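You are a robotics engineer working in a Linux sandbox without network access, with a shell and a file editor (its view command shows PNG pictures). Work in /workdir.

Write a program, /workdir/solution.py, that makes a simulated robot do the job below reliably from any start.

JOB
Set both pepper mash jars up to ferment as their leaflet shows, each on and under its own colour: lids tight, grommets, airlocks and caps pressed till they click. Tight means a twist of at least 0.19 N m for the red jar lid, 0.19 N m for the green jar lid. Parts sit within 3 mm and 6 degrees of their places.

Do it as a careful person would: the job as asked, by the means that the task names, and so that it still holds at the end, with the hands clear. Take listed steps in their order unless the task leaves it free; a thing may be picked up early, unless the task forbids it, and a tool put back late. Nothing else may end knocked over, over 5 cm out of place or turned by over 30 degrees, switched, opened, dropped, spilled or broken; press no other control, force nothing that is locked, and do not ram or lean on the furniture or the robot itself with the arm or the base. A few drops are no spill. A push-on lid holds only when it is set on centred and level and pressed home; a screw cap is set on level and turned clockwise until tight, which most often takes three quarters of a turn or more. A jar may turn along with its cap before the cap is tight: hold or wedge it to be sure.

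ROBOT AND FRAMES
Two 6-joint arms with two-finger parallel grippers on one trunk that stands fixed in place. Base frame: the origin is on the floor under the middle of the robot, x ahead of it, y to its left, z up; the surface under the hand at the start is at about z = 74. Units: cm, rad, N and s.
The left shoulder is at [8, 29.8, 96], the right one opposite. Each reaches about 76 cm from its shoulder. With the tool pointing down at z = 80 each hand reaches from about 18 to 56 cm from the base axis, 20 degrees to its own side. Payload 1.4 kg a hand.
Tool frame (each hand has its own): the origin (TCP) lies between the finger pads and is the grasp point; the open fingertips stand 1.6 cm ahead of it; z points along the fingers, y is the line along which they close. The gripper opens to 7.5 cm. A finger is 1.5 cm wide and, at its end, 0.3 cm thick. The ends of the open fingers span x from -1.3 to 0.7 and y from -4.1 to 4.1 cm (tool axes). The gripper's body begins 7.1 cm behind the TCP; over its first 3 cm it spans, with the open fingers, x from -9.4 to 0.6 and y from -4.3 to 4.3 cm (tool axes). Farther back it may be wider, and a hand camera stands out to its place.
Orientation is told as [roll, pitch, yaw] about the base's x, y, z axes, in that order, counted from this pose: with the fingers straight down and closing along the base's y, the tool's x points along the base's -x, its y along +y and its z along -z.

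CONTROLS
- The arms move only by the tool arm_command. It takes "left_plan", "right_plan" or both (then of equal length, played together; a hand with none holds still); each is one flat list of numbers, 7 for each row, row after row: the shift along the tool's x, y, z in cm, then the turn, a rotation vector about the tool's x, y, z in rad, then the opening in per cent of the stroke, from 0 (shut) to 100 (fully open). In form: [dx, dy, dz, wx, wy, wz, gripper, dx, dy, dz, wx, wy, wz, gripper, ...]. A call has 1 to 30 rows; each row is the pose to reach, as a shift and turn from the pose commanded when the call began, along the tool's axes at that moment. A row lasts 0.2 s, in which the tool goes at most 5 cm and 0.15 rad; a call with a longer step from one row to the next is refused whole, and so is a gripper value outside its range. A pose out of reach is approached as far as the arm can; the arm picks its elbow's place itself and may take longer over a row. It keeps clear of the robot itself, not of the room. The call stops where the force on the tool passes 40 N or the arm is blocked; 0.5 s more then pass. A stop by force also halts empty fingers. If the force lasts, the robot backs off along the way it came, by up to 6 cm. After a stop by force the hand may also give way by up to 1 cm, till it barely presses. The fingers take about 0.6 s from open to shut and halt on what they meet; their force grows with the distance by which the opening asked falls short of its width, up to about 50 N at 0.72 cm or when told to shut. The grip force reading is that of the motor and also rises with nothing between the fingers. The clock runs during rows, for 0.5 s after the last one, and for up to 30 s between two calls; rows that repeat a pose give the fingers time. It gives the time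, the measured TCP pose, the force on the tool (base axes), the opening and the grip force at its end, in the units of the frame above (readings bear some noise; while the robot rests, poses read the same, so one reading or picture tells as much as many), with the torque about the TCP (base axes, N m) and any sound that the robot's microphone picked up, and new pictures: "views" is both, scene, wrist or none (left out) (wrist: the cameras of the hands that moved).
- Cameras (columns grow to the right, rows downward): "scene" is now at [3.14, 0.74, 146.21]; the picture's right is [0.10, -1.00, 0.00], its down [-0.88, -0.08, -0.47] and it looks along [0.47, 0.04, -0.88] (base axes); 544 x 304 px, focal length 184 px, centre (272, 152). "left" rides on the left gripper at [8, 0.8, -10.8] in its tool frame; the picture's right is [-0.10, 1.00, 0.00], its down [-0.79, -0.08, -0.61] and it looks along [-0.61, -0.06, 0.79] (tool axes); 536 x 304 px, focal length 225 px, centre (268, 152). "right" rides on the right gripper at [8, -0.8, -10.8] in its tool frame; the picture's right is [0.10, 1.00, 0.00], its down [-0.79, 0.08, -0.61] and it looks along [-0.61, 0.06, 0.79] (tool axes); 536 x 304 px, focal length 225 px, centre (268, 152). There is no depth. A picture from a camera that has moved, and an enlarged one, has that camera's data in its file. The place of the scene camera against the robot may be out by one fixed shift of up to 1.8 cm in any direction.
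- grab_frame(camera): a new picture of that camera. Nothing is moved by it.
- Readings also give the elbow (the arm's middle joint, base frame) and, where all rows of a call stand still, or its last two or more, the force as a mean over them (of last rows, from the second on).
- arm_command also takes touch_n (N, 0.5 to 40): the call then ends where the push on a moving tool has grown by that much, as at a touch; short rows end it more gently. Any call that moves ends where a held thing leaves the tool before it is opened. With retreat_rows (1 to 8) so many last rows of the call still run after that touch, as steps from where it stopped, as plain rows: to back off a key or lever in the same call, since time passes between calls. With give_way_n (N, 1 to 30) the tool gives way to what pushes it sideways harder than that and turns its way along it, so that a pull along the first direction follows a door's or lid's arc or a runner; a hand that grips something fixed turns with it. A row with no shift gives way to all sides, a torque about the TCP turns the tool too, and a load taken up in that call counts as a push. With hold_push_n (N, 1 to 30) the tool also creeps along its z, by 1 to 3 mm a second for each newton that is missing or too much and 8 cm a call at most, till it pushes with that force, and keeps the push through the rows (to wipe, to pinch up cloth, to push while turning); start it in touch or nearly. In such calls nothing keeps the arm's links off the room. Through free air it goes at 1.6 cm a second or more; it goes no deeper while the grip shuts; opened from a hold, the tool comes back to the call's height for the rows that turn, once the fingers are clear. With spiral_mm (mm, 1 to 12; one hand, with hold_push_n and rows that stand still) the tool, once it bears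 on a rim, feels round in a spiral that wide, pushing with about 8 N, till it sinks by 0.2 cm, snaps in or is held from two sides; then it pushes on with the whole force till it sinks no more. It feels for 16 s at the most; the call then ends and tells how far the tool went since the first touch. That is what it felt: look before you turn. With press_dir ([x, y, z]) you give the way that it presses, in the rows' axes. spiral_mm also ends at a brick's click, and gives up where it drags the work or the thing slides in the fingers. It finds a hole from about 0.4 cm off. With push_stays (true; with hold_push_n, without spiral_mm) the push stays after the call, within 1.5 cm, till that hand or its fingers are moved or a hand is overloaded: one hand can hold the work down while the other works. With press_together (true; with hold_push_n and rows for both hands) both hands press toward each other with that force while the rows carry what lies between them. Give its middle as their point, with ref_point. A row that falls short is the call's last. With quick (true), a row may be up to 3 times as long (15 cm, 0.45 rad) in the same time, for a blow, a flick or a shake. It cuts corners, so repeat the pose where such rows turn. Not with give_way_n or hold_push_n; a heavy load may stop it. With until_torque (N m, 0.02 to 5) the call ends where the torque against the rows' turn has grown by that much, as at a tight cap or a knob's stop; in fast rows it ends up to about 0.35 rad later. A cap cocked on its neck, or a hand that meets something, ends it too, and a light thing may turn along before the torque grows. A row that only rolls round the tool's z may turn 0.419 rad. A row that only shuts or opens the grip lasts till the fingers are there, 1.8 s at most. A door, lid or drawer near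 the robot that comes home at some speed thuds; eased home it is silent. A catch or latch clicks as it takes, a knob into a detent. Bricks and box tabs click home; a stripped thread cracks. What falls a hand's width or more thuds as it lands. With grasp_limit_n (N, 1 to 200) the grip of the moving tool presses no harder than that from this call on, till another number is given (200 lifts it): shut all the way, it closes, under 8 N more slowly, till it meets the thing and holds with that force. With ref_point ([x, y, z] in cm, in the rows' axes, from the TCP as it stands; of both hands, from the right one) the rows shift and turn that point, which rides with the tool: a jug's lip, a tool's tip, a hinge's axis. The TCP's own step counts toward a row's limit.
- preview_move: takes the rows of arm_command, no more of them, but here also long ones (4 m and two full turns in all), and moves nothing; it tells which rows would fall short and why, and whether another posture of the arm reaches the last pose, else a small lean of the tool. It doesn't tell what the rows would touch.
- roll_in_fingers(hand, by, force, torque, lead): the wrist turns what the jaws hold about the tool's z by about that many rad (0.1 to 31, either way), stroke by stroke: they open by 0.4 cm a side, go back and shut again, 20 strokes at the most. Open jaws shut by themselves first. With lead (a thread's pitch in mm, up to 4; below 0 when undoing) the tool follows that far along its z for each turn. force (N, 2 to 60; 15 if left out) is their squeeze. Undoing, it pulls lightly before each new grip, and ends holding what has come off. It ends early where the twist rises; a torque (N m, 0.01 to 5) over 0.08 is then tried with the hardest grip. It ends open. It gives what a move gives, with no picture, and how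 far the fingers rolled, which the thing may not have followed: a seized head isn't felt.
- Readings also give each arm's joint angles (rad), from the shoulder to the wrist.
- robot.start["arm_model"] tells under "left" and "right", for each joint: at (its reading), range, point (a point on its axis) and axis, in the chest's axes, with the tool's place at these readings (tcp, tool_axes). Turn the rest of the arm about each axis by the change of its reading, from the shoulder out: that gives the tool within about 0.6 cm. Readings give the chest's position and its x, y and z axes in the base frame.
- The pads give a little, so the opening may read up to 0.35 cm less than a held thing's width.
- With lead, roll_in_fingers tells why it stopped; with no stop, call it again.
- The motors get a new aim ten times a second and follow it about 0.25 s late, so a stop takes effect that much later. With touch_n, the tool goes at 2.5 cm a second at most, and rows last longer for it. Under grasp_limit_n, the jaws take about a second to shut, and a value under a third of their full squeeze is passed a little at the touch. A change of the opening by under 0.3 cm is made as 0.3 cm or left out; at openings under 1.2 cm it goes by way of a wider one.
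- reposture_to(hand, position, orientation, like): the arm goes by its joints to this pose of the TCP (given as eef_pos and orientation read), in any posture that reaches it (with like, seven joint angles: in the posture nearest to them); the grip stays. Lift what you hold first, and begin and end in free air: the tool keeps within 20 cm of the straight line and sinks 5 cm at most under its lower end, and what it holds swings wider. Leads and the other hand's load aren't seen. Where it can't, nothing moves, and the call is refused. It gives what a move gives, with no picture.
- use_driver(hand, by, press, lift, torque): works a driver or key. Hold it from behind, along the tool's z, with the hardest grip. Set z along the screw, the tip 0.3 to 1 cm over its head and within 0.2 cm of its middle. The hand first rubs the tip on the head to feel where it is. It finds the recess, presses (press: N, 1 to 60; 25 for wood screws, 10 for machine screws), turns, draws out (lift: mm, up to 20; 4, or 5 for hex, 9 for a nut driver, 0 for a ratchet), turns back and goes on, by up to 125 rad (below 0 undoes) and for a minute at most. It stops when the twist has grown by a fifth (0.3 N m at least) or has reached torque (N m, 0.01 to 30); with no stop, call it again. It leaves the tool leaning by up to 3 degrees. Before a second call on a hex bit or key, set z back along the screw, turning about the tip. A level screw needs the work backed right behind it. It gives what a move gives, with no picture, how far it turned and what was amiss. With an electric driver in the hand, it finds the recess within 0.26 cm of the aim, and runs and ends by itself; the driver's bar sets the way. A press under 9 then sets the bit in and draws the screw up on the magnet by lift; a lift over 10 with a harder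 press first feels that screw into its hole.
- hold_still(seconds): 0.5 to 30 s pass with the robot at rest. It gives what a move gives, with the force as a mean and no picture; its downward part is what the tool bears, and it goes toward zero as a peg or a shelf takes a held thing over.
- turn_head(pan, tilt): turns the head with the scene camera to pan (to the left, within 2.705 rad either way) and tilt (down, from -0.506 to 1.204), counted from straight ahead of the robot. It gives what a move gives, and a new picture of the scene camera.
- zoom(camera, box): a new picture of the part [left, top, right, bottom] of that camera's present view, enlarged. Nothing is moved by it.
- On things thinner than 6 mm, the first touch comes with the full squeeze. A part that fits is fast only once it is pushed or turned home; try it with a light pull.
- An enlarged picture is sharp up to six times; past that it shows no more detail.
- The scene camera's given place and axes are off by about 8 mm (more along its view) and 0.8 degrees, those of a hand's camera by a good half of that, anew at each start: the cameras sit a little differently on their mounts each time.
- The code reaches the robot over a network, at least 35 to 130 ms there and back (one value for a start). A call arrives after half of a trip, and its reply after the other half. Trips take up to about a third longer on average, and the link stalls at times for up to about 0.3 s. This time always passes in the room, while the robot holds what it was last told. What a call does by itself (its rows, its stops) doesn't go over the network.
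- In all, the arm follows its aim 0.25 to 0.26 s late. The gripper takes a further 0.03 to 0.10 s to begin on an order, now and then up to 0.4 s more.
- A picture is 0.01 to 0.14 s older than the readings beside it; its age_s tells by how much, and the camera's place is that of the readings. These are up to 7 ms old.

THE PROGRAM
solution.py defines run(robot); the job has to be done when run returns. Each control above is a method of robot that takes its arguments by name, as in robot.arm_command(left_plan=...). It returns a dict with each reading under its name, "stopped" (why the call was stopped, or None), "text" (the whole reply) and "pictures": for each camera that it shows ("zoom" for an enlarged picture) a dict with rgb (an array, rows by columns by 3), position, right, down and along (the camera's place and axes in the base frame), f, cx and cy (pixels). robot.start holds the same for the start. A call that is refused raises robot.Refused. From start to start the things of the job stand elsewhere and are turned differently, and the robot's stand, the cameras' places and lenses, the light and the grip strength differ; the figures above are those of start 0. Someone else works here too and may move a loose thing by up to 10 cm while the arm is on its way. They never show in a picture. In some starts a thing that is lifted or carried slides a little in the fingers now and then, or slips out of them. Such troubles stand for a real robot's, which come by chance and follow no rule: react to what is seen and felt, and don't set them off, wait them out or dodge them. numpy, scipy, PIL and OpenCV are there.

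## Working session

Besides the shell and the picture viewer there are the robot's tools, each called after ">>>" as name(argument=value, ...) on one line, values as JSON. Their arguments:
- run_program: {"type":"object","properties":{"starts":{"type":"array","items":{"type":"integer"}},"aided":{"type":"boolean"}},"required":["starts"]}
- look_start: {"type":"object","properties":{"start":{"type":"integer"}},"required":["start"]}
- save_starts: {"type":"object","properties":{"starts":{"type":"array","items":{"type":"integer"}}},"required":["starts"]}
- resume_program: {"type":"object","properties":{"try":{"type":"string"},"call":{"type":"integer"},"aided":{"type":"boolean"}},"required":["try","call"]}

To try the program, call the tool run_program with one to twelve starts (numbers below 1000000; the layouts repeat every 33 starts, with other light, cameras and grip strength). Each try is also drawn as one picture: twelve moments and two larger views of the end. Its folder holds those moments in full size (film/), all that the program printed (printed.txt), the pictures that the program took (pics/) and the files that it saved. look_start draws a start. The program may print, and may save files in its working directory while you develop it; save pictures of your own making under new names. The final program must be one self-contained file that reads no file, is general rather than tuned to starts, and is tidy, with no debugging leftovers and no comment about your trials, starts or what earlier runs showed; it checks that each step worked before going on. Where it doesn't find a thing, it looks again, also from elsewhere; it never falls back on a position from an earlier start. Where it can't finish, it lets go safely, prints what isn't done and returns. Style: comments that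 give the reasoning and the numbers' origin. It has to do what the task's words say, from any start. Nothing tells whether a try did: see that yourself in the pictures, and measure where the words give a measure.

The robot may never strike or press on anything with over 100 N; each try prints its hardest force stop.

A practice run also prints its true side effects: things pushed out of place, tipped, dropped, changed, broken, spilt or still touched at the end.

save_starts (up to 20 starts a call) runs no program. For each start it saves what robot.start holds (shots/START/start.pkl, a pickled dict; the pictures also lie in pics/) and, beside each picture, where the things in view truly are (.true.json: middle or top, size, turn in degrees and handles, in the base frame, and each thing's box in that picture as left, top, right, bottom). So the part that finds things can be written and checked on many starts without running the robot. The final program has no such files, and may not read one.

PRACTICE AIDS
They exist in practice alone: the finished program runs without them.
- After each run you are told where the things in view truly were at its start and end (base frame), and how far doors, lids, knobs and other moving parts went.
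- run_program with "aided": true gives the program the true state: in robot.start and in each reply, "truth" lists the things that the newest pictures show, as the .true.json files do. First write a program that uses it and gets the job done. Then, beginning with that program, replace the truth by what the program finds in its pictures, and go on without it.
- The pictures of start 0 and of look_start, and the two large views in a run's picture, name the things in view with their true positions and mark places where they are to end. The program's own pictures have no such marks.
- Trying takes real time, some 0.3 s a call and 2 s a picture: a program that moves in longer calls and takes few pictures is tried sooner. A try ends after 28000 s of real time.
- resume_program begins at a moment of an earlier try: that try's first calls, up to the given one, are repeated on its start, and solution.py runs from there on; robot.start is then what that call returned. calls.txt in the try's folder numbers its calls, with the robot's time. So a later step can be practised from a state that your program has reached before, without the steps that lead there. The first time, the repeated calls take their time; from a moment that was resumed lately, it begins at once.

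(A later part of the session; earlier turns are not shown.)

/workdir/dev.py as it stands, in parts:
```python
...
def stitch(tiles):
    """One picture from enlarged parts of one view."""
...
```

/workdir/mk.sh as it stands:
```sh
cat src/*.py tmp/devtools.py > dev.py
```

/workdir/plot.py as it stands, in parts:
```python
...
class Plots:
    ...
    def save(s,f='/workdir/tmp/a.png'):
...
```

```bash
cd /workdir; cat src/g_hand.py src/c_shapes.py
```

```text
# ---------------------------------------------------------------------------
# A hand: where it truly is, and how to move it in spite of its soft joints
# ---------------------------------------------------------------------------

# From the readings while stepping in free air and while pressing on the table: a joint is a
# spring (N m/rad) with friction (N m), which grows by a share of the torque that it bears.
STIFFNESS = np.array([80.0, 80.0, 80.0, 10.0, 10.0, 10.0])
FRICTION = np.array([0.28, 0.26, 0.28, 0.06, 0.055, 0.055])
FRICTION_SHARE = np.array([0.085, 0.085, 0.085, 0.04, 0.085, 0.085])
PULSE_GAIN = np.array([0.4, 0.7, 0.3, 0.1, 0.4, 0.4])  # how much more than a small step its pulse must be
# From pictures of known things: the true angles differ from the read ones by fixed offsets,
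# by a slack that changes with the posture, by backlash at the base and by give at the wrist.
OFFSET, SLACK = np.radians([1.0, 1.7, 1.7, 1.7, 1.7, 2.0]), np.radians([0.1, 0.08, 0.1, 0.14, 0.14, 0.14])
BACKLASH, WRIST_GIVE = 0.003, 0.005
FULL_GAP = 7.5
# Rough weights: the link (see links()), how many joints carry it, its middle, and newtons.
WEIGHTS = [(0, 2, (0, 0, 13), 14.0), (1, 3, (0, 0, 12), 10.0), (2, 4, (0, 0, 4), 7.0), (4, 6, (-4.4, 0, -10.5), 11.0)]

# Slices through a finger: height along the tool, its two edges, and its thickness.
FINGER = np.array([(1.55, -0.3, 0.65, 0.3), (0.8, -1.1, 0.72, 0.42), (0.0, -1.9, 0.8, 0.5), (-1.0, -2.6, 0.9, 0.65),
                   (-2.0, -3.3, 1.0, 1.05), (-3.2, -4.1, 1.15, 1.5), (-4.6, -6.0, 1.3, 2.05), (-6.0, -8.5, 1.4, 2.5)])


def finger_points(gap, grow=0.0):
    """Points on both fingers in the tool's frame: finger, slice, point, coordinate."""
    return np.array([[[(x, s * (gap / 2 + y), z + grow) for x in (far - grow, (far + near) / 2, near + grow)
                       for y in (-grow, thick + grow)] for z, far, near, thick in FINGER] for s in (-1, 1)])


def own_weight(q, side):
    """The torques (N m) with which the joints hold the arm up."""
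    frames, screws, total = links(q, side), jacobian(q, side), 0.0
    for link, joints, middle, weight in WEIGHTS:
        lever = np.cross((frames[link] @ np.r_[middle, 1.0])[..., :3], UP)
        total = total + weight * (np.arange(6) < joints) * (screws[..., 2, :] + (lever[..., None] * screws[..., 3:, :]).sum(-2)) / 100
    return total


class Trouble(Exception):
    """A step went wrong in a way that calls for a new look at the table."""


class Overload(Trouble):
    """The robot has stopped a move."""


class Hand:
    def __init__(self, robot, belief, name):
        self.robot, self.belief, self.name, self.side = robot, belief, name, SIDE[name]
        self.error = np.zeros(12)  # offsets, then slack
        self.flank = 0.0  # the way the base joint last turned, -1 to 1
        self.held = self.grasp = self.taken = None  # the part, its grip, and the tool's pose on it at first
        self.load, self.opening = 0.0, FULL_GAP
        self.sounds, self.dropped = "", False
        self.take(robot.start)
        self.aim = self.read
        belief.enrol(self, np.r_[OFFSET, SLACK])
        self.picture = robot.start["pictures"][name]
        mount = inverse(self.read) @ camera_pose(self.picture)
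        self.camera = Node(belief, self, self.pose @ mount, spread(0.45, 0.45, 0.4, 0.4))
        self.fingers = [Thing(self, kind, None, self.pose @ shift(y=side * FULL_GAP / 2), np.zeros(6))
                        for kind, side in (("left finger", 1), ("right finger", -1))]

    def take(self, reply):
        """The joint angles are read more finely than the tool's orientation, and its position more finely still."""
        self.gap = reply[self.name + "_finger_gap"]
        self.force, self.moment = np.array(reply[self.name + "_contact_force"]), np.array(reply[self.name + "_moment"])
        q = np.delete(reply[self.name + "_joint angles"], 2)
        place = forward(q, self.side)[:3, 3]
        self.read_angles = q + 0.8 * np.linalg.pinv((about(place) @ jacobian(q, self.side))[:3], 0.1) @ (reply[self.name + "_eef_pos"] - place)
        self.read = forward(self.read_angles, self.side)
        self.nudge(np.zeros(12))

    def misreading(self, q, flank):
        """True less read joint angles."""
        sag = own_weight(q, self.side) * [0, 0, 0, -WRIST_GIVE, 0, 0]
        return self.error[:6] + self.error[6:] + sag - np.multiply.outer(flank, [BACKLASH, 0, 0, 0, 0, 0])

    def dead_band(self, q, effort=0.0):
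        """How far each joint trails its aim."""
        return (FRICTION + FRICTION_SHARE * np.abs(own_weight(q, self.side) + effort)) / STIFFNESS

    def burden(self, q):
        return torques(q, self.side, carry(self.held.local, self.held.pivot), self.load * UP) if self.load else 0.0

    def nudge(self, step):
        self.error = self.error + step
        self.angles = self.read_angles + self.misreading(self.read_angles, self.flank)
        self.pose = forward(self.angles, self.side)
        self.screws = jacobian(self.angles, self.side)

    def slopes(self):
        slopes = np.zeros((6, len(self.belief.covariance)))
        slopes[:, self.block] = np.c_[self.screws, self.screws]
        return slopes

    def distance(self, points):
        """How far points are from the arm's yaw axis."""
        return np.hypot(points[..., 0] - YAW_AXIS[0], points[..., 1] - self.side * YAW_AXIS[1])

    def bearing(self, point):
        return np.arctan2(point[1] - self.side * YAW_AXIS[1], point[0] - YAW_AXIS[0])

    def reach(self, poses):
        """True joint angles for true poses, and how far the joints keep from their limits (rad).

        A nearly straight elbow has little reach left, so there 9 cm of reach count as one rad.
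        Folded past 2.8 rad, the arm meets itself.
        """
        q, margin = solve(poses, self.side)
        read = q - self.error[:6]
        room = np.minimum(read - JOINT_LOW, JOINT_HIGH - [0, 0, 0.25, 0, 0, 0] - read).min(-1)
        bend = np.minimum(q, read)[..., 2] - ELBOW_STRAIGHT
        reserve = (UPPER_ARM + FOREARM) * (1 - np.cos(bend / 2)) * np.sign(bend) / 9
        return q, np.where(q[..., 2] > ELBOW_STRAIGHT, np.minimum(room, reserve), margin - 0.2)

    def send(self, aims, **options):
        """Plays aims for the read joint angles, in as many rows as their steps need."""
        aims = np.clip(np.r_[[solve(self.aim, self.side)[0]], aims], JOINT_LOW + [0.01, 0.01, 0.08, 0.01, 0.01, 0.01], JOINT_HIGH - 0.01)
        poses = forward(aims, self.side)
        steps = inverse(poses[:-1]) @ poses[1:]
        counts = np.maximum(np.linalg.norm(steps[:, :3, 3], axis=1) / 4.6, np.linalg.norm(rotvec(steps[:, :3, :3]), axis=1) / 0.135)
        poses = forward(np.concatenate([np.linspace(a, b, int(count) + 2)[1:]
                                        for a, b, count in zip(aims, aims[1:], counts)]), self.side)
        for part in np.array_split(poses, -(-len(poses) // 30)):
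            rows = inverse(self.aim) @ part
            rows = np.c_[rows[:, :3, 3], rotvec(rows[:, :3, :3]), np.full(len(part), 100 * self.opening / FULL_GAP)]
            reply = self.robot.arm_command(**{self.name + "_plan": rows.ravel().tolist()}, **options)
            self.take(reply)
            self.sounds += str(reply.get("heard") or "")
            self.aim = part[-1]
            if reply["stopped"]:
                self.dropped |= "left the tool" in reply["stopped"]
                self.stay()
                raise Overload(reply["stopped"])

    def stay(self):
        """Rows count from the robot's aim, which a stop or the end of its reach shifts untold. So it is given a known one."""
        self.aim = forward(self.read_angles + self.burden(self.angles) / STIFFNESS, self.side)
        try:
            self.take(self.robot.reposture_to(
                hand=self.name, position=self.aim[:3, 3].tolist(), like=np.insert(self.read_angles, 2, 0).tolist(),
                orientation=Rotation.from_matrix(self.aim[:3, :3] @ TOOL_DOWN).as_euler("xyz").tolist()))
        except self.robot.Refused:
            pass  # the unknown aim is less than a centimetre from here

    def move(self, aims, steps):
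        """Plays the aims, and books what the steps of the joints do to their backlash and slack."""
        start = self.read_angles[0]
        try:
            self.send(aims)
        finally:
            for step in steps[:, 0] + (self.read_angles[0] - start - steps[:, 0].sum()) / len(steps):
                self.flank = np.clip(self.flank + step / BACKLASH, -1, 1)
            keep = 0.95 * np.exp(-np.abs(steps).sum(0).max() / 0.3)
            self.error[6:] *= keep
            self.belief.loosen(self, np.r_[np.full(6, 1e-4), SLACK * np.sqrt(1 - keep ** 2)], np.repeat([1.0, keep], 6))
            self.nudge(np.zeros(12))

    def follow(self, path, push=0.0, at=(0.0, 0.0, 0.0)):
        """Goes through true joint angles, one set a row, leading each joint by its dead band.

        Meanwhile a point of the tool is to push down with so many newtons.
        Just aiming lower would also push sideways, by half as much.
        """
        steps = np.diff(np.r_[[self.angles], path], axis=0)
        ways, flanks = [np.zeros(6)], [self.flank]
        for step in steps:
            ways.append(np.clip(ways[-1] + step / 0.002, -1, 1))
            flanks.append(np.clip(flanks[-1] + step[0] / 0.001, -1, 1))
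        effort = torques(path, self.side, at, -np.multiply.outer(push, UP)) + self.burden(path)
        leads = self.dead_band(path, effort) * ways[1:]
        self.move(path - self.misreading(path, np.array(flanks[1:])) + leads + effort / STIFFNESS, steps)

    def jog(self, step):
        """Moves some joints a little and rests all of them in the middle of their dead bands.

        A short pulse lands within 3 mrad; a slow ramp sticks and slips, and scatters twice as far.
        """
        burden = self.burden(self.angles)
        rest = self.read_angles + step + burden / STIFFNESS
        pulse = np.sign(step) * (self.dead_band(self.angles, burden) + 0.002) + np.clip(PULSE_GAIN * step, -0.01, 0.01)
        self.move(np.array([rest + pulse, rest]), step[None])

    def glide(self, *poses, speed=8.0):
        """Goes straight through the poses at so many cm/s, easing off at the end."""
        path, start = [], self.pose
        for pose in poses:
            step = offset_from(pose, start, np.zeros(3))
            rows = int(np.ceil(max(np.linalg.norm(step[:3]), 15 * np.linalg.norm(step[3:])) / (0.2 * speed) + 0.01))
            share = np.arange(1, rows + 1) / rows
            if pose is poses[-1]:
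                share = np.sin(np.arange(1, rows + 2) / (rows + 1) * np.pi / 2)
            path.append(between(start, pose, share))
            start = pose
        self.follow(solve(np.concatenate(path), self.side)[0])

    def shoulder_step(self, angles, point, height):
        """The step of the shoulder alone that takes a point of the tool to the height."""
        step = np.zeros(6)
        for _ in range(2):
            place = carry(forward(angles + step, self.side), point)
            step[1] += (height - place[2]) / (about(place) @ jacobian(angles + step, self.side))[2, 1]
        return step

    def take_aim(self, goal, point, over, within=0.05):
        """Hovers so that sink() will land a point of the tool where the goal has it.

        A move of all joints scatters by a millimetre, since the big ones stick and slip. So
        the wrist makes the last corrections, and then only the shoulder moves.
        Tells whether the hand had to move.
        """
        height = carry(goal, point)[2]
        scale = np.r_[within, within, 0.01, np.radians([1.2, 1.2, 0.8])]
        for attempt in range(10):
            landing = self.angles + self.shoulder_step(self.angles, point, height)
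            miss = offset_from(goal, forward(landing, self.side), point) / scale
            if max(np.hypot(*miss[:2]) / (1 + attempt / 10), *np.abs(miss[3:]) / (1 + attempt / 3)) < 1:
                break
            if attempt == 5:
                self.stay()
                continue
            slopes = about(carry(goal, point)) @ jacobian(landing, self.side) / scale[:, None]
            step = np.linalg.lstsq(slopes, miss, rcond=None)[0]
            step[np.abs(step) < [0.012, 0, 0.014, 0, 0, 0]] = 0
            free = [1, 3, 4, 5]
            step[free] += np.linalg.lstsq(slopes[:, free], miss - slopes @ step, rcond=None)[0]
            step[np.abs(step) < [0, 9, 0, 0.0013, 0.0013, 0.005]] = 0
            if abs(carry(forward(self.angles + step, self.side), point)[2] - height - over) > 0.5 * over:
                step += self.shoulder_step(self.angles + step, point, height + over)
            self.jog(step)
        return attempt > 0

    def trim(self, point, place):
        """Takes a point of the tool to the place by the wrist, and by the shoulder if the height calls for it."""
        here, step = carry(self.pose, point), np.zeros(6)
        miss, slopes = place - here, (about(here) @ self.screws)[:3]
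        step[3:5] = np.linalg.lstsq(slopes[:2, 3:5], miss[:2], rcond=0.2)[0]
        if abs(miss[2] - slopes[2] @ step) > 0.12:
            step[[1, 3, 4]] = np.linalg.lstsq(slopes[:, [1, 3, 4]], miss, rcond=0.05)[0]
        self.jog(np.where(np.abs(step) < 0.0013, 0, step))

    def sink(self, point, height, within=0.08, stride=0.9):
        """Takes a point of the tool up or down to the height by the shoulder alone.

        Tells whether it got there; on what is in the way it presses with about 2 N.
        """
        for _ in range(6):
            before = carry(self.pose, point)[2]
            if abs(height - before) < within:
                return True
            way = np.clip(height - before, -stride, stride)
            self.jog(self.shoulder_step(self.angles, point, before + way))
            if abs(way) > 0.3 and (carry(self.pose, point)[2] - before) / way < 0.25:
                break
        return False

    def grip(self, opening, force=None):
        self.opening = float(np.clip(opening, 0, FULL_GAP))
        self.send(solve(self.aim, self.side)[0][None], **({"grasp_limit_n": force} if force else {}))

    def finger_hulls(self):
        """For each finger the corners of two convex pieces that enclose it."""
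        fingers = carry(self.pose, finger_points(self.gap, 0.08 + 2 * self.camera.doubt(self)))
        return [[finger[part].reshape(-1, 3) for part in (slice(0, 4), slice(3, 8))] for finger in fingers]


# ---------------------------------------------------------------------------
# The shapes of the things. Sizes are in cm, measured in close-up pictures.
# A thing's own frame has its origin under its middle, and z points up as it is fitted.
# ---------------------------------------------------------------------------

TABLE_Z, TABLE_SIZE = 74.0, (63.3, 73.7)


class Shape:
    """Edges that show in a picture, and the solids behind them.

    Edges are rings (radius, height), the outlines of barrels (radius, from, to, and x and y if
    they are off the axis) and of cones (ring, ring), and lines (point, point); the true ones
    may be off by blur.
    Solids are drums (radius, from, to) and boxes (low corner, high corner).
    Where a thing is of glass, only the boxes of its filling hide edges.
    """

    def __init__(self, rings=(), barrels=(), cones=(), lines=(), drums=(), boxes=(), filling=None, blur=0.03):
        self.rings, self.drums, self.boxes, self.blur = rings, drums, boxes, blur
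        self.cones = [((r, z0), (r, z1), centre or (0, 0)) for r, z0, z1, *centre in barrels] + [(*cone, (0, 0)) for cone in cones]
        self.opaque = (drums, boxes) if filling is None else ((), filling)
        self.lines = np.array(lines, float).reshape(-1, 2, 3)
        corners = [(s * r, s * r, z) for r, z0, z1 in drums for s, z in ((-1, z0), (1, z1))]
        corners += [corner for box in boxes for corner in box]
        self.low, self.high = np.min(corners, 0), np.max(corners, 0)
        self.middle = (self.low + self.high) / 2
        self.size = np.linalg.norm(self.high - self.low) / 2

    def distance(self, points):
        """How far points in the shape's frame lie outside it."""
        out, height = np.hypot(points[..., 0], points[..., 1]), points[..., 2]
        beyond = [np.stack([out - r, np.maximum(z0 - height, height - z1)], -1) for r, z0, z1 in self.drums]
        beyond += [np.maximum(low - points, points - high) for low, high in self.boxes]
        return np.min([np.linalg.norm(np.maximum(b, 0), axis=-1) + np.minimum(b.max(-1), 0) for b in beyond], 0)

    def skin(self):
        """Points round the ends of the solids, which stand for a carried thing."""
        around = np.arange(12) * np.pi / 6
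        points = [(r * np.cos(a), r * np.sin(a), z) for r, z0, z1 in self.drums for z in (z0, z1) for a in around]
        for low, high in self.boxes:
            points += list(lattice(low, high))
        return np.array(points)


def lattice(low, high):
    """27 points that fill a box."""
    return np.stack(np.meshgrid(*np.linspace(low, high, 3).T), -1).reshape(-1, 3)


def oblong(x, y, half_x, half_y, z, trim):
    """The four edges of a level rectangle, each shortened by trim at both ends."""
    a, b = half_x - trim, half_y - trim
    return ([((x - a, y + s * half_y, z), (x + a, y + s * half_y, z)) for s in (-1, 1)]
            + [((x + s * half_x, y - b, z), (x + s * half_x, y + b, z)) for s in (-1, 1)])


def block(x, y, half_x, half_y, z0, z1):
    return np.array([(x - half_x, y - half_y, z0), (x + half_x, y + half_y, z1)])


def finger_shape(side):
    """The outline of one finger as its hand's camera sees it; the pad lies in y = 0."""
    lines = np.array(FINGER_LINES) * [1, side, 1]
    return Shape(lines=lines, boxes=[block(0, side * 0.5, 2.0, 0.5, -3.5, 1.5)], filling=[])


FINGER_LINES = [((-0.67, 0, 1.2), (-1.82, 0, -0.1)), ((-2.15, 0, -0.7), (-3.85, 0, -3.4)),
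                ((0.7, 0.23, 1.3), (0.9, 0.46, -0.9)), ((1.0, 0.47, -1.5), (1.25, 1.39, -4.4))]
POCKET_X, POCKET_Y, POCKET_FLOOR = 5.79, 0.57, 1.0
LABEL_Y = -4.26
LEAFLET_LEAN = np.radians(30)

SHAPES = {
    "stand": Shape(
        lines=oblong(0, 0, 11.5, 5.56, POCKET_FLOOR, 0.3) + oblong(0, 0, 11.42, 5.48, 0, 0.3)
        + [edge for x in (-POCKET_X, POCKET_X) for edge in oblong(x, POCKET_Y, 3.68, 3.68, 3.13, 0.2)
           + oblong(x, POCKET_Y, 2.88, 2.88, 3.13, 0.2) + oblong(x, LABEL_Y, 3.45, 0.87, POCKET_FLOOR, 0.1)],
        boxes=[block(0, 0, 11.43, 5.49, 0, POCKET_FLOOR)]
        + [block(x, POCKET_Y, 3.68, 3.68, 0, 3.13) for x in (-POCKET_X, POCKET_X)]),
    "rack": Shape(
        lines=oblong(0, 0, 2.8, 2.8, 0.44, 0.2) + oblong(0, 0, 1.36, 1.36, 2.32, 0.1)
        + oblong(0, 0, 0.54, 0.54, 2.32, 0.05),
        boxes=[block(0, 0, 2.8, 2.8, 0, 0.44), block(0, 0, 1.36, 1.36, 0, 2.32)]),
    "jar": Shape(
        rings=[(2.42, 9.1), (2.12, 9.1)],
        barrels=[(2.39, 7.6, 9.1)] + [(0.72, 0.8, 5.6, x, y) for x in (-1.82, 1.82) for y in (-1.82, 1.82)],
        lines=oblong(0, 0, 2.54, 2.54, 5.72, 0.7) + oblong(0, 0, 2.54, 2.54, 0.43, 0.7),
        drums=[(2.42, 7.0, 9.15)], boxes=[block(0, 0, 2.8, 2.8, 0, 7.2)], blur=0.04,
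        filling=[block(0, 0, x, y, 0.43, 5.72) for x, y in ((2.53, 1.85), (2.32, 2.32), (1.85, 2.53))]),
    "weight": Shape(
        rings=[(1.91, 0), (1.91, 0.75), (1.76, 0.9), (0.72, 2.1)], barrels=[(1.91, 0, 0.75)],
        cones=[((0.62, 0.9), (0.73, 2.05))], drums=[(1.91, 0, 0.75), (1.76, 0, 0.9), (0.62, 0, 2.14), (0.7, 1.8, 2.1)]),
    "lid": Shape(
        rings=[(2.82, 1.73), (0.72, 1.73), (2.8, 0)], barrels=[(2.8, 0, 1.73)], drums=[(2.78, 0, 1.73)]),
    "grommet": Shape(
        rings=[(1.19, 1.5), (0.54, 1.5), (1.19, 0.52), (0.71, 0)], barrels=[(1.19, 0.52, 1.5), (0.71, 0, 0.5)],
        drums=[(1.19, 0.52, 1.5), (0.71, 0, 0.6)]),
    "airlock": Shape(
        rings=[(1.69, 2.19), (1.69, 2.49), (1.67, 6.71), (0.42, 0.02), (0.47, 1.68), (0.85, 1.68)],
        barrels=[(1.66, 2.2, 6.6), (0.47, 0.15, 1.6)], cones=[((0.87, 1.68), (1.69, 2.19))],
        drums=[(1.69, 2.19, 6.7), (0.45, 0, 2.0), (0.85, 1.68, 2.2), (1.25, 1.95, 2.2)], blur=0.05),
    "bell": Shape(
        rings=[(0.96, 2.94), (1.11, 2.78), (1.11, 0)], barrels=[(1.11, 0, 2.78)],
        drums=[(1.11, 0, 2.78), (0.96, 0, 2.94)]),
    "cap": Shape(
        rings=[(1.85, 1.54), (1.97, 1.41), (1.97, 0)], barrels=[(1.97, 0, 1.41)],
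        drums=[(1.97, 0, 1.41), (1.85, 0, 1.54)]),
    "leaflet": Shape(
        lines=[((0, y, 0.5), (0, y, 30.0)) for y in (-21.0, 21.0)] + [((0, -20.5, 0), (0, 20.5, 0))],
        boxes=[block(0.3, 0, 0.3, 21.0, 0, 30.6)], blur=0.15),
    "finished jar": Shape(drums=[(2.9, 0, 10.8), (2.0, 10.8, 17.6)]),
    "left finger": finger_shape(1),
    "right finger": finger_shape(-1),
}
```

>>> save_starts(starts=[26,27,28,29,30,31,32])

```text
shots/26: start.pkl, pics/000_scene.true.json, pics/000_right.true.json, pics/000_left.true.json
shots/27: start.pkl, pics/000_scene.true.json, pics/000_right.true.json, pics/000_left.true.json
shots/28: start.pkl, pics/000_scene.true.json, pics/000_right.true.json, pics/000_left.true.json
shots/29: start.pkl, pics/000_scene.true.json, pics/000_right.true.json, pics/000_left.true.json
shots/30: start.pkl, pics/000_scene.true.json, pics/000_right.true.json, pics/000_left.true.json
shots/31: start.pkl, pics/000_scene.true.json, pics/000_right.true.json, pics/000_left.true.json
shots/32: start.pkl, pics/000_scene.true.json, pics/000_right.true.json, pics/000_left.true.json
```

```bash
cd /workdir; ls runs/045_start29/ runs/045_start29/pics | head -60; head -40 runs/045_start29/calls.txt | cut -c1-200; cat src/e_vision.py
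```

```text
runs/045_start29/:
calls.txt
film
film.png
pics
printed.txt
solution.py

runs/045_start29/pics:
000_left.json
000_left.png
000_right.json
000_right.png
000_scene.json
000_scene.png
004_scene.json
004_scene.png
005_zoom.json
005_zoom.png
006_zoom.json
006_zoom.png
007_zoom.json
007_zoom.png
008_zoom.json
008_zoom.png
009_zoom.json
009_zoom.png
010_zoom.json
010_zoom.png
014_left.json
014_left.png
016_left.json
016_left.png
019_left.json
019_left.png
023_right.json
023_right.png
025_right.json
025_right.png
028_right.json
028_right.png
032_zoom.json
032_zoom.png
033_zoom.json
033_zoom.png
034_left.json
034_left.png
035_left.json
035_left.png
038_zoom.json
038_zoom.png
039_zoom.json
039_zoom.png
040_left.json
040_left.png
041_zoom.json
041_zoom.png
042_zoom.json
042_zoom.png
043_left.json
1 2.3 s arm_command
2 5.5 s arm_command
3 6.8 s turn_head
4 6.9 s zoom
5 7.1 s zoom
6 7.2 s zoom
7 7.3 s zoom
8 7.4 s zoom
9 7.5 s zoom
10 16.4 s arm_command
11 19.1 s arm_command
12 19.2 s grab_frame
13 21.3 s arm_command
14 21.5 s grab_frame
15 24.3 s arm_command
16 24.4 s grab_frame
17 26.1 s arm_command
18 28.7 s arm_command
19 28.8 s grab_frame
20 30.9 s arm_command
21 31.0 s grab_frame
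22 34.1 s arm_command
23 34.3 s grab_frame
24 40.1 s arm_command
25 44.1 s arm_command
26 44.3 s zoom
27 44.4 s zoom
28 44.5 s grab_frame
29 44.9 s grab_frame
30 47.4 s arm_command
31 47.6 s zoom
32 47.7 s zoom
33 48.0 s grab_frame
34 48.2 s zoom
35 48.3 s zoom
36 48.6 s grab_frame
37 49.9 s arm_command
38 50.9 s arm_command
39 53.6 s arm_command
40 54.5 s arm_command


# ---------------------------------------------------------------------------
# Fitting known shapes to pictures by their edges
# ---------------------------------------------------------------------------

PINCH = np.array([0.15, 0.0, 1.15])  # the point of the tool that goes on a part's axis
SLIDE = np.r_[0.15, 0.04, 0.15, np.radians([1.5, 5, 1.5])]  # doubt of a carried part, along the tool's axes


def camera_pose(picture):
    axes = np.c_[picture["right"], picture["down"], picture["along"]]
    return frame(Rotation.from_matrix(axes).as_matrix(), picture["position"])


class View:
    """A picture and its camera, whose pose is the filter's and not the one that is told."""

    def __init__(self, picture, camera, covers=()):
        self.rgb, self.camera, self.f = picture["rgb"], camera, float(picture["f"])
        self.centre = np.array([picture["cx"], picture["cy"]]) - 0.5  # of pixel middles
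        self.height, self.width = self.rgb.shape[:2]
        self.smooth = cv2.GaussianBlur(self.rgb.astype(np.float32), (0, 0), 0.8)
        self.covered = np.zeros((self.height, self.width), np.uint8)  # by the robot itself
        for corners in covers:
            pixels = np.clip(self.project(corners), -20000, 20000).astype(np.int32)
            cv2.fillConvexPoly(self.covered, cv2.convexHull(pixels), 1)

    @property
    def eye(self):
        return self.camera.pose[:3, 3]

    def project(self, points):
        local = carry(inverse(self.camera.pose), points)
        return self.centre + self.f * local[..., :2] / np.maximum(local[..., 2:], 0.5)

    def depth(self, points):
        pose = self.camera.pose
        return (np.asarray(points) - pose[:3, 3]) @ pose[:3, 2]

    def scale(self, thing):
        """Pixels to a cm at the thing."""
        return self.f / max(self.depth(thing.middle), 3.0)

    def inside(self, pixels, border=2):
        return ((pixels > border) & (pixels < (self.width - 1 - border, self.height - 1 - border))).all(-1)

    def sample(self, pixels, image=None):
        pixels = np.asarray(pixels, np.float32)
        return cv2.remap(self.smooth if image is None else image, pixels[..., 0], pixels[..., 1],
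                         cv2.INTER_LINEAR, borderMode=cv2.BORDER_REPLICATE)

    def on_plane(self, pixels, height):
        """Where the rays of the pixels meet a level plane."""
        pixels = np.asarray(pixels, float)
        rays = np.concatenate([(pixels - self.centre) / self.f, np.ones(pixels.shape[:-1] + (1,))], -1)
        rays = rays @ self.camera.pose[:3, :3].T
        return self.eye + rays * (height - self.eye[2]) / np.minimum(rays[..., 2:], -1e-3)


def outline(shape, eye, step):
    """Points on the shape's edges about step apart, and their tangents; all in its own frame."""
    points, tangents = [], []
    lines = list(shape.lines)
    for radius, z in shape.rings:
        count = int(np.clip(2 * np.pi * radius / step, 10, 90))
        a = np.arange(count) * 2 * np.pi / count
        points.append(np.c_[radius * np.cos(a), radius * np.sin(a), np.full(count, z)])
        tangents.append(np.c_[-np.sin(a), np.cos(a), np.zeros(count)])
    for (r0, z0), (r1, z1), (x, y) in shape.cones:
        away, radius = np.hypot(eye[0] - x, eye[1] - y), r0 + (r1 - r0) * (eye[2] - z0) / (z1 - z0)
        if away > 1.2 * abs(radius):
            for a in np.arctan2(eye[1] - y, eye[0] - x) + np.array([-1, 1]) * np.arccos(radius / away):
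                lines.append(np.array([(x + r * np.cos(a), y + r * np.sin(a), z) for r, z in ((r0, z0), (r1, z1))]))
    for a, b in lines:
        count = int(np.clip(np.linalg.norm(b - a) / step, 1, 40))
        points.append(a + (b - a) * ((np.arange(count) + 0.5) / count)[:, None])
        tangents.append(np.tile(unit(b - a), (count, 1)))
    return np.concatenate(points), np.concatenate(tangents)


def hidden(points, eye, thing):
    """Which of the points the thing hides from the eye."""
    skin = 0.03  # solids are shrunk by this, so that they don't hide their own edges
    back = inverse(thing.pose)
    p = carry(back, points)
    d = carry(back, eye) - p
    d = np.where(np.abs(d) < 1e-9, 1e-9, d)
    result = np.zeros(len(p), bool)
    drums, boxes = thing.shape.opaque
    for low, high in boxes:
        a, b = (low + skin - p) / d, (high - skin - p) / d
        result |= np.maximum(np.minimum(a, b).max(1), 0) < np.minimum(np.maximum(a, b).min(1), 1)
    flat = d[:, 0] ** 2 + d[:, 1] ** 2
    nearest = -(p[:, 0] * d[:, 0] + p[:, 1] * d[:, 1]) / flat
    miss = p[:, 0] ** 2 + p[:, 1] ** 2 - nearest ** 2 * flat
    for radius, z0, z1 in drums:
        half = np.sqrt(np.maximum((radius - skin) ** 2 - miss, 0) / flat)
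        a, b = (z0 + skin - p[:, 2]) / d[:, 2], (z1 - skin - p[:, 2]) / d[:, 2]
        result |= (np.maximum(np.maximum(np.minimum(a, b), nearest - half), 0)
                   < np.minimum(np.minimum(np.maximum(a, b), nearest + half), 1))
    return result


def visible_edges(view, thing, others, step, border=2):
    """Points on the edges of the thing that the view shows (own frame), and their tangents."""
    eye, pose, middle = view.eye, thing.pose, thing.middle
    depth = view.depth(middle)
    reach = view.f * thing.shape.size / max(depth - thing.shape.size, 1.0)
    if depth < 3 or not view.inside(view.project(middle), border - reach):
        return np.zeros((0, 3)), np.zeros((0, 3))
    local, tangents = outline(thing.shape, carry(inverse(pose), eye), step)
    points = carry(pose, local)
    pixels = view.project(points)
    keep = view.inside(pixels, border) & (view.depth(points) > 2) & ~hidden(points, eye, thing)
    if "finger" not in thing.kind:
        keep &= view.sample(pixels[None], view.covered)[0] == 0
    sight = unit(middle - eye)
    for other in others:
        offset = other.middle - eye
        near = np.linalg.norm(offset - (offset @ sight) * sight) < other.shape.size + thing.shape.size
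        if other is not thing and near:
            keep &= ~hidden(points, eye, other)
    return local[keep], tangents[keep]


def across(view, pose, local, tangents):
    """Edge points in the base frame, their pixels, and the edges' unit normals in the picture."""
    points = carry(pose, local)
    pixels = view.project(points)
    along = unit(view.project(carry(pose, local + 0.01 * tangents)) - pixels)
    return points, pixels, np.c_[-along[:, 1], along[:, 0]]


def contrast(step, level):
    """Strength of a colour step. A change of hue counts more than one of brightness,
    which shadows make as well; dividing by the level evens out the light."""
    bright = (step * unit(level + 4.0)).sum(-1)
    hue = np.maximum((step ** 2).sum(-1) - bright ** 2, 0)
    return np.sqrt(bright ** 2 + 6.0 * hue) / (np.linalg.norm(level, axis=-1) + 25.0)


def find_edges(view, pixels, normals, window):
    """For each point the offset of the best edge within about window pixels, and a weight."""
    stride = max(0.5, window / 8)
    reach = int(np.ceil(1.5 * window / stride))
    offsets = np.arange(-reach - 1, reach + 2) * stride
    line = pixels[:, None] + offsets[:, None] * normals[:, None]
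    sideways = 1.5 * max(stride, 1.0) * np.c_[normals[:, 1], -normals[:, 0]][:, None]
    colours = sum(view.sample(line + s * sideways) for s in (-1, 0, 1)) / 3
    strength = contrast((colours[:, 2:] - colours[:, :-2]) / min(stride, 1.0),
                        (colours[:, 2:] + colours[:, :-2]) / 2)
    offsets, before, here, after = offsets[2:-2], strength[:, :-2], strength[:, 1:-1], strength[:, 2:]
    peaks = np.where((here >= before) & (here > after), here, 0)
    best = np.argmax(np.sqrt(peaks) * np.exp(-0.5 * (offsets / window) ** 2), 1)
    rows = np.arange(len(best))
    a, b, c, peak = before[rows, best], here[rows, best], after[rows, best], peaks[rows, best]
    found = offsets[best] + stride * np.clip(0.5 * (a - c) / np.minimum(a - 2 * b + c, -1e-9), -1, 1)
    return found, peak ** 2 / (peak ** 2 + 0.06 ** 2)  # grain alone gives about 0.02


def edge_field(view, grid, shrink):
    """For a grid of pixels, shrink apart: (cos 2a, sin 2a) of each edge normal a, 0 off edges."""
    taps = [(0, 0)] if shrink < 1.3 else 0.4 * shrink * np.array([(-1, -1), (-1, 1), (1, -1), (1, 1)])
    image = sum(view.sample(grid + tap) for tap in taps) / len(taps)
    dx, dy = (cv2.Sobel(image, cv2.CV_32F, *order, scale=0.25) for order in ((1, 0), (0, 1)))
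    xx, yy, diagonal = (contrast(step, image) ** 2 for step in (dx, dy, dx + dy))
    field = np.dstack([xx - yy, diagonal - xx - yy]) / (xx + yy + 0.06 ** 2)[..., None]
    return cv2.GaussianBlur((field * view.inside(grid, 0)[..., None]).astype(np.float32), (0, 0), 0.8)


def search(view, thing, others, reach, poses=None, patches=()):
    """Slides the thing's outline over the picture, by up to reach cm, for each of the poses.

    Gives the best share of matching edges, its pose and its shift in pixels. A patch is a map
    of how well the pixels suit one of the thing's colours, the points that have this colour,
    and the share of the score that is left if they don't show it.
    """
    start, per_cm = thing.local, view.scale(thing)
    best = (0.0, thing.pose, np.zeros(2))
    shrink = max(1.0, per_cm * thing.shape.size / 70, per_cm / 11)
    slide = int(np.ceil(reach * per_cm / shrink))
    templates = []
    for pose in [thing.pose] if poses is None else poses:
        thing.pose = pose
        local, tangents = visible_edges(view, thing, others, 2.5 * shrink / per_cm)
        if len(local) >= 10:
            templates.append((pose,) + across(view, pose, local, tangents)[1:])
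    thing.local = start
    if not templates:
        return best
    everywhere = np.concatenate([pixels for _, pixels, _ in templates])
    middle = (everywhere.min(0) + everywhere.max(0)) / 2
    half = int(np.abs(everywhere - middle).max() / shrink) + 1
    grid = middle + shrink * np.stack(np.meshgrid(*[np.arange(-half - slide, half + slide + 1)] * 2), -1)
    field = edge_field(view, grid, shrink)
    patches = [(view.sample(grid, likeness), points, rest) for likeness, points, rest in patches]
    far = np.hypot(*np.meshgrid(*[np.arange(-slide, slide + 1)] * 2)) / slide
    for pose, pixels, normals in templates:
        columns, rows = np.rint((pixels - middle) / shrink).astype(int).T + half
        stamp = np.zeros((2 * half + 1, 2 * half + 1, 2), np.float32)
        doubled = np.c_[normals[:, 0] ** 2 - normals[:, 1] ** 2, 2 * normals[:, 0] * normals[:, 1]]
        np.add.at(stamp, (rows, columns), doubled / len(pixels))
        score = cv2.matchTemplate(field, stamp, cv2.TM_CCORR) - 0.05 * far ** 2
        for likeness, points, rest in patches:
            spots = np.clip(np.rint((view.project(carry(pose, points)) - middle) / shrink).astype(int) + half, 0, 2 * half)
            fill = sum(likeness[y:y + len(score), x:x + len(score)] for x, y in spots) / len(spots)
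            score *= np.minimum(rest + fill / 0.35, 1)
        row, column = np.unravel_index(np.argmax(score), score.shape)
        if score[row, column] > best[0]:
            best = (float(score[row, column]), pose, shrink * (np.array([column, row]) - slide))
    return best


def edge_slopes(view, thing, points, normals):
    """How many pixels edge points move along their normals for a step of the filter's state."""
    pose = view.camera.pose
    local = carry(inverse(pose), points)
    depth = local[:, 2:]
    pull = view.f / depth * np.c_[normals, -(normals * local[:, :2]).sum(1, keepdims=True) / depth] @ pose[:3, :3].T
    return np.c_[pull, np.cross(points, pull)] @ (thing.slopes() - view.camera.slopes())


def best_views(views, thing, scenery):
    """Of each camera the picture that shows the thing best, with the edges that it shows."""
    for camera in dict.fromkeys(view.camera for view in views):
        own = [view for view in views if view.camera is camera]
        view = max(own, key=lambda view: len(visible_edges(view, thing, scenery, 0.3)[0]) * view.f ** 0.4)
        local, tangents = visible_edges(view, thing, scenery, max(0.12, 4.0 / view.scale(thing)))
        if len(local) >= 10 and view.scale(thing) * thing.shape.size > 6:
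            yield view, local, tangents


MATCH = 0.25  # share of matching edges from which a search counts as a find; bare table gives 0.1


def fit(views, things, scenery, focus=None):
    """Corrects the belief by pictures of one moment. Things out of focus have little say.

    Gives for each thing in view and each camera the share of its edges that were met, 0 if it isn't there.
    """
    met, sights = {}, []
    for thing in things:
        for view, local, tangents in best_views(views, thing, scenery):
            if "finger" not in thing.kind or thing.parent is view.camera.parent:
                met.setdefault(thing, {})[view.camera] = 0.0
                reach = np.clip(0.3 + 3.5 * thing.doubt(view.camera), 0.5, 4.0)
                score, _, slide = search(view, thing, scenery, reach)
                if score > MATCH:
                    sights.append((thing, view, local, tangents, across(view, thing.pose, local, tangents)[1] + slide, reach))

    def rounds():
        # First the finds of the search are brought to agree, then each edge is looked for,
        # ever more narrowly. Neighbouring points err alike, so a thing counts as 20 at most.
        for rough, width in [(True, 1.0), (True, 0.4), (True, 0.15)] + [(False, w) for w in (0.25, 0.15, 0.1, 0.06, 0.05)]:
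            parts = []
            for thing, view, local, tangents, searched, reach in sights:
                per_cm = view.scale(thing)
                points, pixels, normals = across(view, thing.pose, local, tangents)
                if rough:
                    window = 2 * max(width * reach, 0.3) * per_cm
                    found, weight, noise = ((searched - pixels) * normals).sum(1), np.ones(len(local)), 0.3 * per_cm
                else:
                    window = max(width * per_cm, 1.2)
                    found, weight = find_edges(view, pixels, normals, window)
                    noise = np.hypot(max(0.45, 0.35 * window), thing.shape.blur * per_cm)
                    met[thing][view.camera] = np.mean(weight * (np.abs(found) < max(1.0, 0.05 * per_cm)))
                say = min(1.0, 20 / len(local)) * (1.0 if focus is None or thing in focus else 0.15)
                parts.append((edge_slopes(view, thing, points, normals), found,
                              say * weight / noise ** 2, np.full(len(local), 0.6 * window)))
            yield [np.concatenate(column) for column in zip(*parts)]

    if sights:
        views[0].camera.belief.absorb(rounds())
    return {thing: np.array(list(shares.values())) for thing, shares in met.items()}


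def slide_scores(view, part, slides):
    """How well the picture suits a held part after each of the slides between the pads."""
    eye, start, scores = view.eye, part.local, np.zeros(len(slides))
    shrink = max(1.0, view.scale(part) / 8)
    grid = shrink * np.stack(np.meshgrid(np.arange(view.width / shrink), np.arange(view.height / shrink)), -1)
    shown = view.inside(grid) & (view.sample(grid, view.covered) == 0)
    field = np.dstack([edge_field(view, grid, shrink) * shown[..., None], shown]).astype(np.float32)
    for angle in np.unique(slides[:, 4]):
        part.local, rows = nudged(start, np.r_[0, 0, 0, 0, angle, 0], PINCH), slides[:, 4] == angle
        local, tangents = outline(part.shape, carry(inverse(part.pose), eye), 0.25)
        keep = ~hidden(carry(part.pose, local), eye, part)
        points, _, normals = across(view, part.pose, local[keep], tangents[keep])
        pixels = view.project(points + (slides[rows, :3] @ part.parent.pose[:3, :3].T)[:, None])
        cosine, sine, there = np.moveaxis(view.sample(pixels / shrink, field), -1, 0)
        match = cosine * (normals[:, 0] ** 2 - normals[:, 1] ** 2) + sine * 2 * normals[:, 0] * normals[:, 1]
        scores[rows] = match.sum(1) / (there.sum(1) + 0.15 * len(points))
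    part.local = start
    return scores


def follow_slide(views, part):
    """A held part may slide and swing farther than fit() searches, so all such poses are tried.

    Tells whether one is taken. By chance a wrong one scores up to twice as high as the right one.
    """
    steps, angles = np.arange(-2.55, 2.6, 0.15), np.radians(np.arange(-48, 49, 6))
    slides = np.stack(np.meshgrid(steps, [0], steps, [0], angles, [0]), -1).reshape(-1, 6)
    scores = sum(slide_scores(view, part, slides) for view in views)
    if scores.max() < 2 * scores[np.linalg.norm(slides * [1, 1, 1, 3, 3, 3], axis=1) < 0.5].max() + 0.15:
        return False
    part.put(part.parent, part.parent.pose @ nudged(part.local, slides[np.argmax(scores)], PINCH), 1.5 * SLIDE)
    return True
```

```bash
cd /workdir; sh mk.sh; cat > tmp/f29.py <<'E'
from dev import *
import json,sys
def pic(run,name):
    d=json.load(open(f'runs/{run}/pics/{name}.json'));d['rgb']=np.array(Image.open(f'runs/{run}/pics/{name}.png').convert('RGB'));return d
run='045_start29'
print(json.load(open(f'runs/{run}/pics/005_zoom.json')))
s=stitch([pic(run,'%03d_zoom'%i) for i in range(5,11)])
Image.fromarray(s['rgb']).save('tmp/a.png');print(s['rgb'].shape)
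for t in json.load(open('shots/29/pics/000_scene.true.json')): print(t)
E
./py tmp/f29.py
```

```text
{'position': [4.0, 1.11, 147.05], 'right': [0.1288, -0.9917, 0.0], 'down': [-0.8239, -0.107, -0.5566], 'along': [0.5519, 0.0717, -0.8308], 'f': 894.6, 'cx': 712.0, 'cy': 548.0, 'age_s': 0.039}
(912, 1088, 3)
time_s
things
```

View /workdir/tmp/a.png

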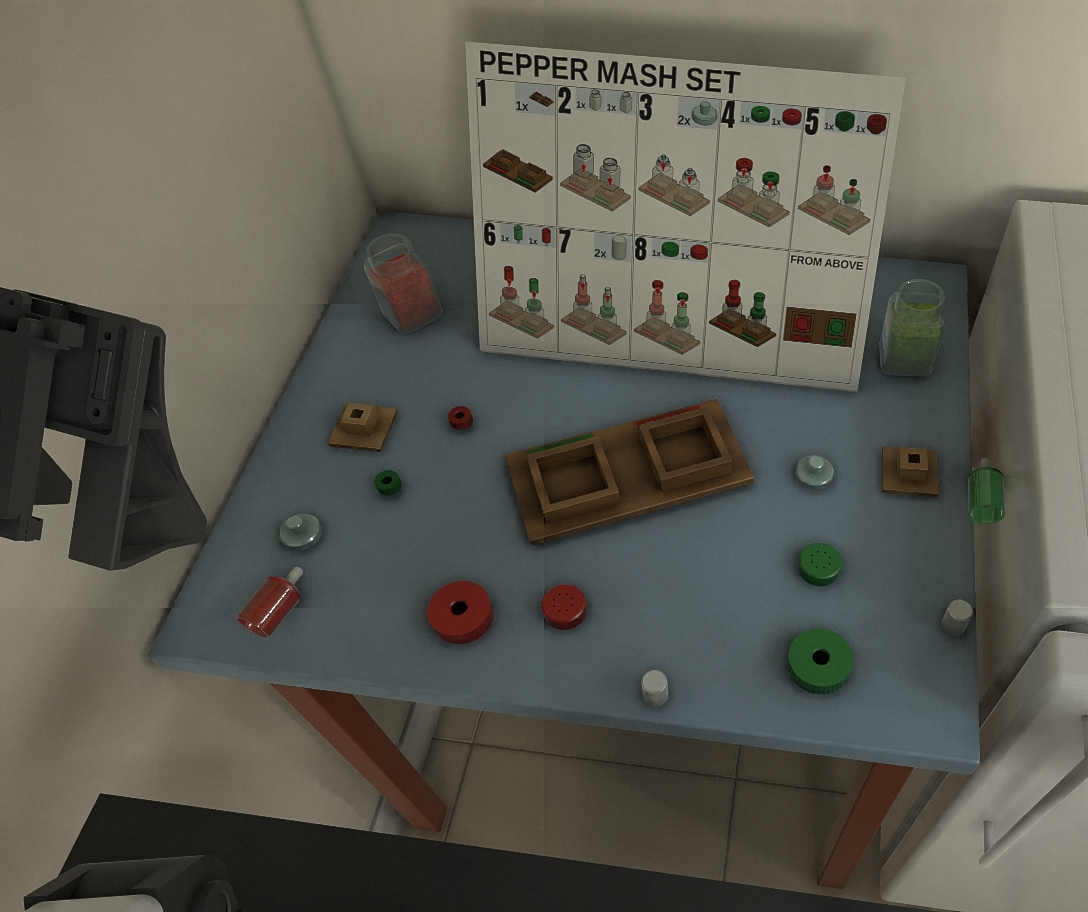

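```bash
cd /workdir; cat > tmp/f29b.py <<'E'
from dev import *
import json,sys,glob
def pic(run,name):
    d=json.load(open(f'runs/{run}/pics/{name}.json'));d['rgb']=np.array(Image.open(f'runs/{run}/pics/{name}.png').convert('RGB'));return d
run='045_start29'
for t in json.load(open('shots/29/pics/000_scene.true.json'))['things']: print({k:v for k,v in t.items() if k not in('box',)})
ims=[Image.open(f'runs/{run}/pics/{n}.png').convert('RGB').resize((1072,608),Image.BICUBIC) for n in ('023_right','025_right')]
o=Image.new('RGB',(1072,1216));[o.paste(i,(0,608*k)) for k,i in enumerate(ims)];o.save('tmp/a.png')
for s in range(33):
    for t in json.load(open(f'shots/{s}/pics/000_scene.true.json'))['things']:
        if t['name'].endswith('airlock'): print(s,t['name'],t['centre'],t['yaw'],t['tilt'],end=' | ')
    print()
E
./py tmp/f29b.py
```

```text
{'name': 'jar stand', 'centre': [57.1, 14.8, 75.6], 'size': [23.0, 11.2, 3.2], 'yaw': 117.0, 'tilt': 0, 'foot_top_z': [74.0, 77.2]}
{'name': 'red mash jar', 'centre': [76.5, 43.8, 78.6], 'size': [5.6, 5.6, 9.2], 'yaw': 139.0, 'tilt': 0, 'foot_top_z': [74.0, 83.2]}
{'name': 'glass weight', 'centre': [45.3, 44.9, 75.1], 'size': [3.8, 3.8, 2.3], 'yaw': 30.0, 'tilt': 0, 'foot_top_z': [74.0, 76.3]}
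{'name': 'white airlock bell', 'centre': [33.5, 8.1, 75.5], 'size': [2.2, 2.2, 3.0], 'yaw': -177.0, 'tilt': 0, 'foot_top_z': [74.0, 76.9]}
{'name': 'glass weight', 'centre': [59.3, -3.9, 75.1], 'size': [3.8, 3.8, 2.3], 'yaw': 91.0, 'tilt': 0, 'foot_top_z': [74.0, 76.3]}
{'name': 'white airlock bell', 'centre': [44.0, -17.8, 75.5], 'size': [2.2, 2.2, 3.0], 'yaw': -155.0, 'tilt': 0, 'foot_top_z': [74.0, 76.9]}
{'name': 'red jar lid', 'centre': [38.7, 26.9, 74.9], 'size': [5.6, 5.5, 1.8], 'yaw': -15.0, 'tilt': 0, 'foot_top_z': [74.0, 75.8]}
{'name': 'red grommet', 'centre': [61.0, 33.4, 74.8], 'size': [2.4, 2.3, 1.6], 'yaw': -43.0, 'tilt': 0, 'foot_top_z': [74.0, 75.6]}
{'name': 'red airlock', 'centre': [37.5, 43.6, 75.7], 'size': [3.4, 3.4, 6.7], 'yaw': -17.0, 'tilt': 90, 'foot_top_z': [74.0, 77.4]}
{'name': 'red airlock cap', 'centre': [40.6, 17.7, 74.8], 'size': [4.0, 4.0, 1.6], 'yaw': -145.0, 'tilt': 0, 'foot_top_z': [74.0, 75.5]}
{'name': 'green jar lid', 'centre': [38.2, -5.9, 74.9], 'size': [5.6, 5.5, 1.8], 'yaw': 135.0, 'tilt': 0, 'foot_top_z': [74.0, 75.8]}
{'name': 'green grommet', 'centre': [51.8, 38.1, 74.8], 'size': [2.4, 2.3, 1.6], 'yaw': 154.0, 'tilt': 0, 'foot_top_z': [74.0, 75.6]}
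{'name': 'green airlock', 'centre': [59.1, -20.8, 75.5], 'size': [3.4, 3.4, 6.7], 'yaw': -90.0, 'tilt': 90, 'foot_top_z': [73.2, 77.8]}
{'name': 'green airlock cap', 'centre': [48.4, -5.2, 74.8], 'size': [4.0, 4.0, 1.6], 'yaw': 112.0, 'tilt': 0, 'foot_top_z': [74.0, 75.5]}
{'name': 'airlock rack', 'centre': [61.0, -13.5, 75.2], 'size': [5.6, 5.6, 2.4], 'yaw': -88.0, 'tilt': 0, 'foot_top_z': [74.0, 76.4]}
0 red airlock [63.8, 38.6, 75.7] 127.0 90 | 0 green airlock [45.6, -21.3, 75.7] -48.0 90 | 
1 red airlock [35.3, 30.6, 75.7] -98.0 90 | 1 green airlock [43.2, -13.9, 75.7] -29.0 90 | 
2 red airlock [46.5, 52.1, 75.7] 151.0 90 | 2 green airlock [61.6, -17.9, 75.7] -60.0 90 | 
3 red airlock [67.8, 27.2, 75.7] 112.0 90 | 3 green airlock [44.7, -18.2, 75.7] 35.0 90 | 
4 red airlock [45.8, 34.7, 75.7] 129.0 90 | 4 green airlock [28.8, -20.3, 75.7] 127.0 90 | 
5 red airlock [59.3, 13.5, 75.7] 121.0 90 | 5 green airlock [48.9, -19.4, 75.7] 159.0 90 | 
6 red airlock [48.4, 24.3, 75.7] -115.0 90 | 6 green airlock [52.8, -29.8, 75.7] -45.0 90 | 
7 red airlock [61.2, 23.3, 75.7] 96.0 90 | 7 green airlock [38.7, -2.5, 75.7] 90.0 90 | 
8 red airlock [58.6, 29.7, 75.7] -97.0 90 | 8 green airlock [62.9, -28.4, 75.7] 109.0 90 | 
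9 red airlock [78.7, 30.1, 75.7] -125.0 90 | 9 green airlock [71.1, -22.8, 75.7] -6.0 90 | 
10 red airlock [70.7, 30.7, 75.7] 82.0 90 | 10 green airlock [48.8, -22.0, 75.7] -159.0 90 | 
11 red airlock [45.3, 24.8, 75.7] -178.0 90 | 11 green airlock [71.4, -19.2, 75.7] 38.0 90 | 
12 green airlock [46.5, -4.7, 75.7] -49.0 90 | 
13 red airlock [38.2, 40.6, 75.7] 123.0 90 | 13 green airlock [41.7, -23.5, 75.7] 90.0 90 | 
14 red airlock [41.9, 45.0, 75.7] 140.0 90 | 14 green airlock [49.0, -14.6, 75.7] 76.0 90 | 
15 red airlock [48.3, 33.2, 75.7] 68.0 90 | 15 green airlock [71.0, -26.2, 75.7] -177.0 90 | 
16 red airlock [66.5, 34.4, 75.7] -68.0 90 | 16 green airlock [68.9, -20.3, 75.7] -22.0 90 | 
17 red airlock [46.3, 30.2, 75.7] -155.0 90 | 17 green airlock [44.3, -9.3, 75.7] 144.0 90 | 
18 red airlock [39.8, 39.0, 75.7] -40.0 90 | 18 green airlock [64.1, -11.1, 75.7] 180.0 90 | 
19 red airlock [39.1, 37.0, 75.7] 66.0 90 | 19 green airlock [70.9, -14.4, 75.7] -143.0 90 | 
20 red airlock [54.7, 40.1, 75.7] -78.0 90 | 20 green airlock [56.7, -14.3, 75.7] -116.0 90 | 
21 red airlock [60.2, 6.6, 75.7] 21.0 90 | 21 green airlock [39.0, -12.5, 75.7] 42.0 90 | 
22 red airlock [39.9, 20.5, 75.7] -162.0 90 | 22 green airlock [45.8, -1.4, 75.7] -75.0 90 | 
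23 red airlock [74.1, 33.1, 75.8] -73.0 80 | 23 green airlock [36.0, -1.2, 75.7] 171.0 90 | 
24 red airlock [49.1, 42.1, 75.7] 165.0 90 | 24 green airlock [67.6, -5.8, 75.7] 91.0 90 | 
25 green airlock [64.6, 21.1, 75.7] 158.0 90 | 
26 red airlock [49.3, 11.0, 75.7] -78.0 90 | 26 green airlock [36.4, -12.9, 75.7] 130.0 90 | 
27 green airlock [38.5, -6.8, 75.7] 61.0 90 | 
28 green airlock [58.2, -2.2, 75.7] 108.0 90 | 
29 red airlock [37.5, 43.6, 75.7] -17.0 90 | 29 green airlock [59.1, -20.8, 75.5] -90.0 90 | 
30 red airlock [45.8, 14.6, 75.7] -93.0 90 | 30 green airlock [42.5, -27.8, 75.7] 162.0 90 | 
31 red airlock [41.3, 34.1, 75.7] -97.0 90 | 31 green airlock [38.6, 3.2, 75.7] 71.0 90 | 
32 red airlock [39.2, 32.3, 75.7] -1.0 90 | 32 green airlock [41.0, -8.4, 75.7] 168.0 90 | 
```

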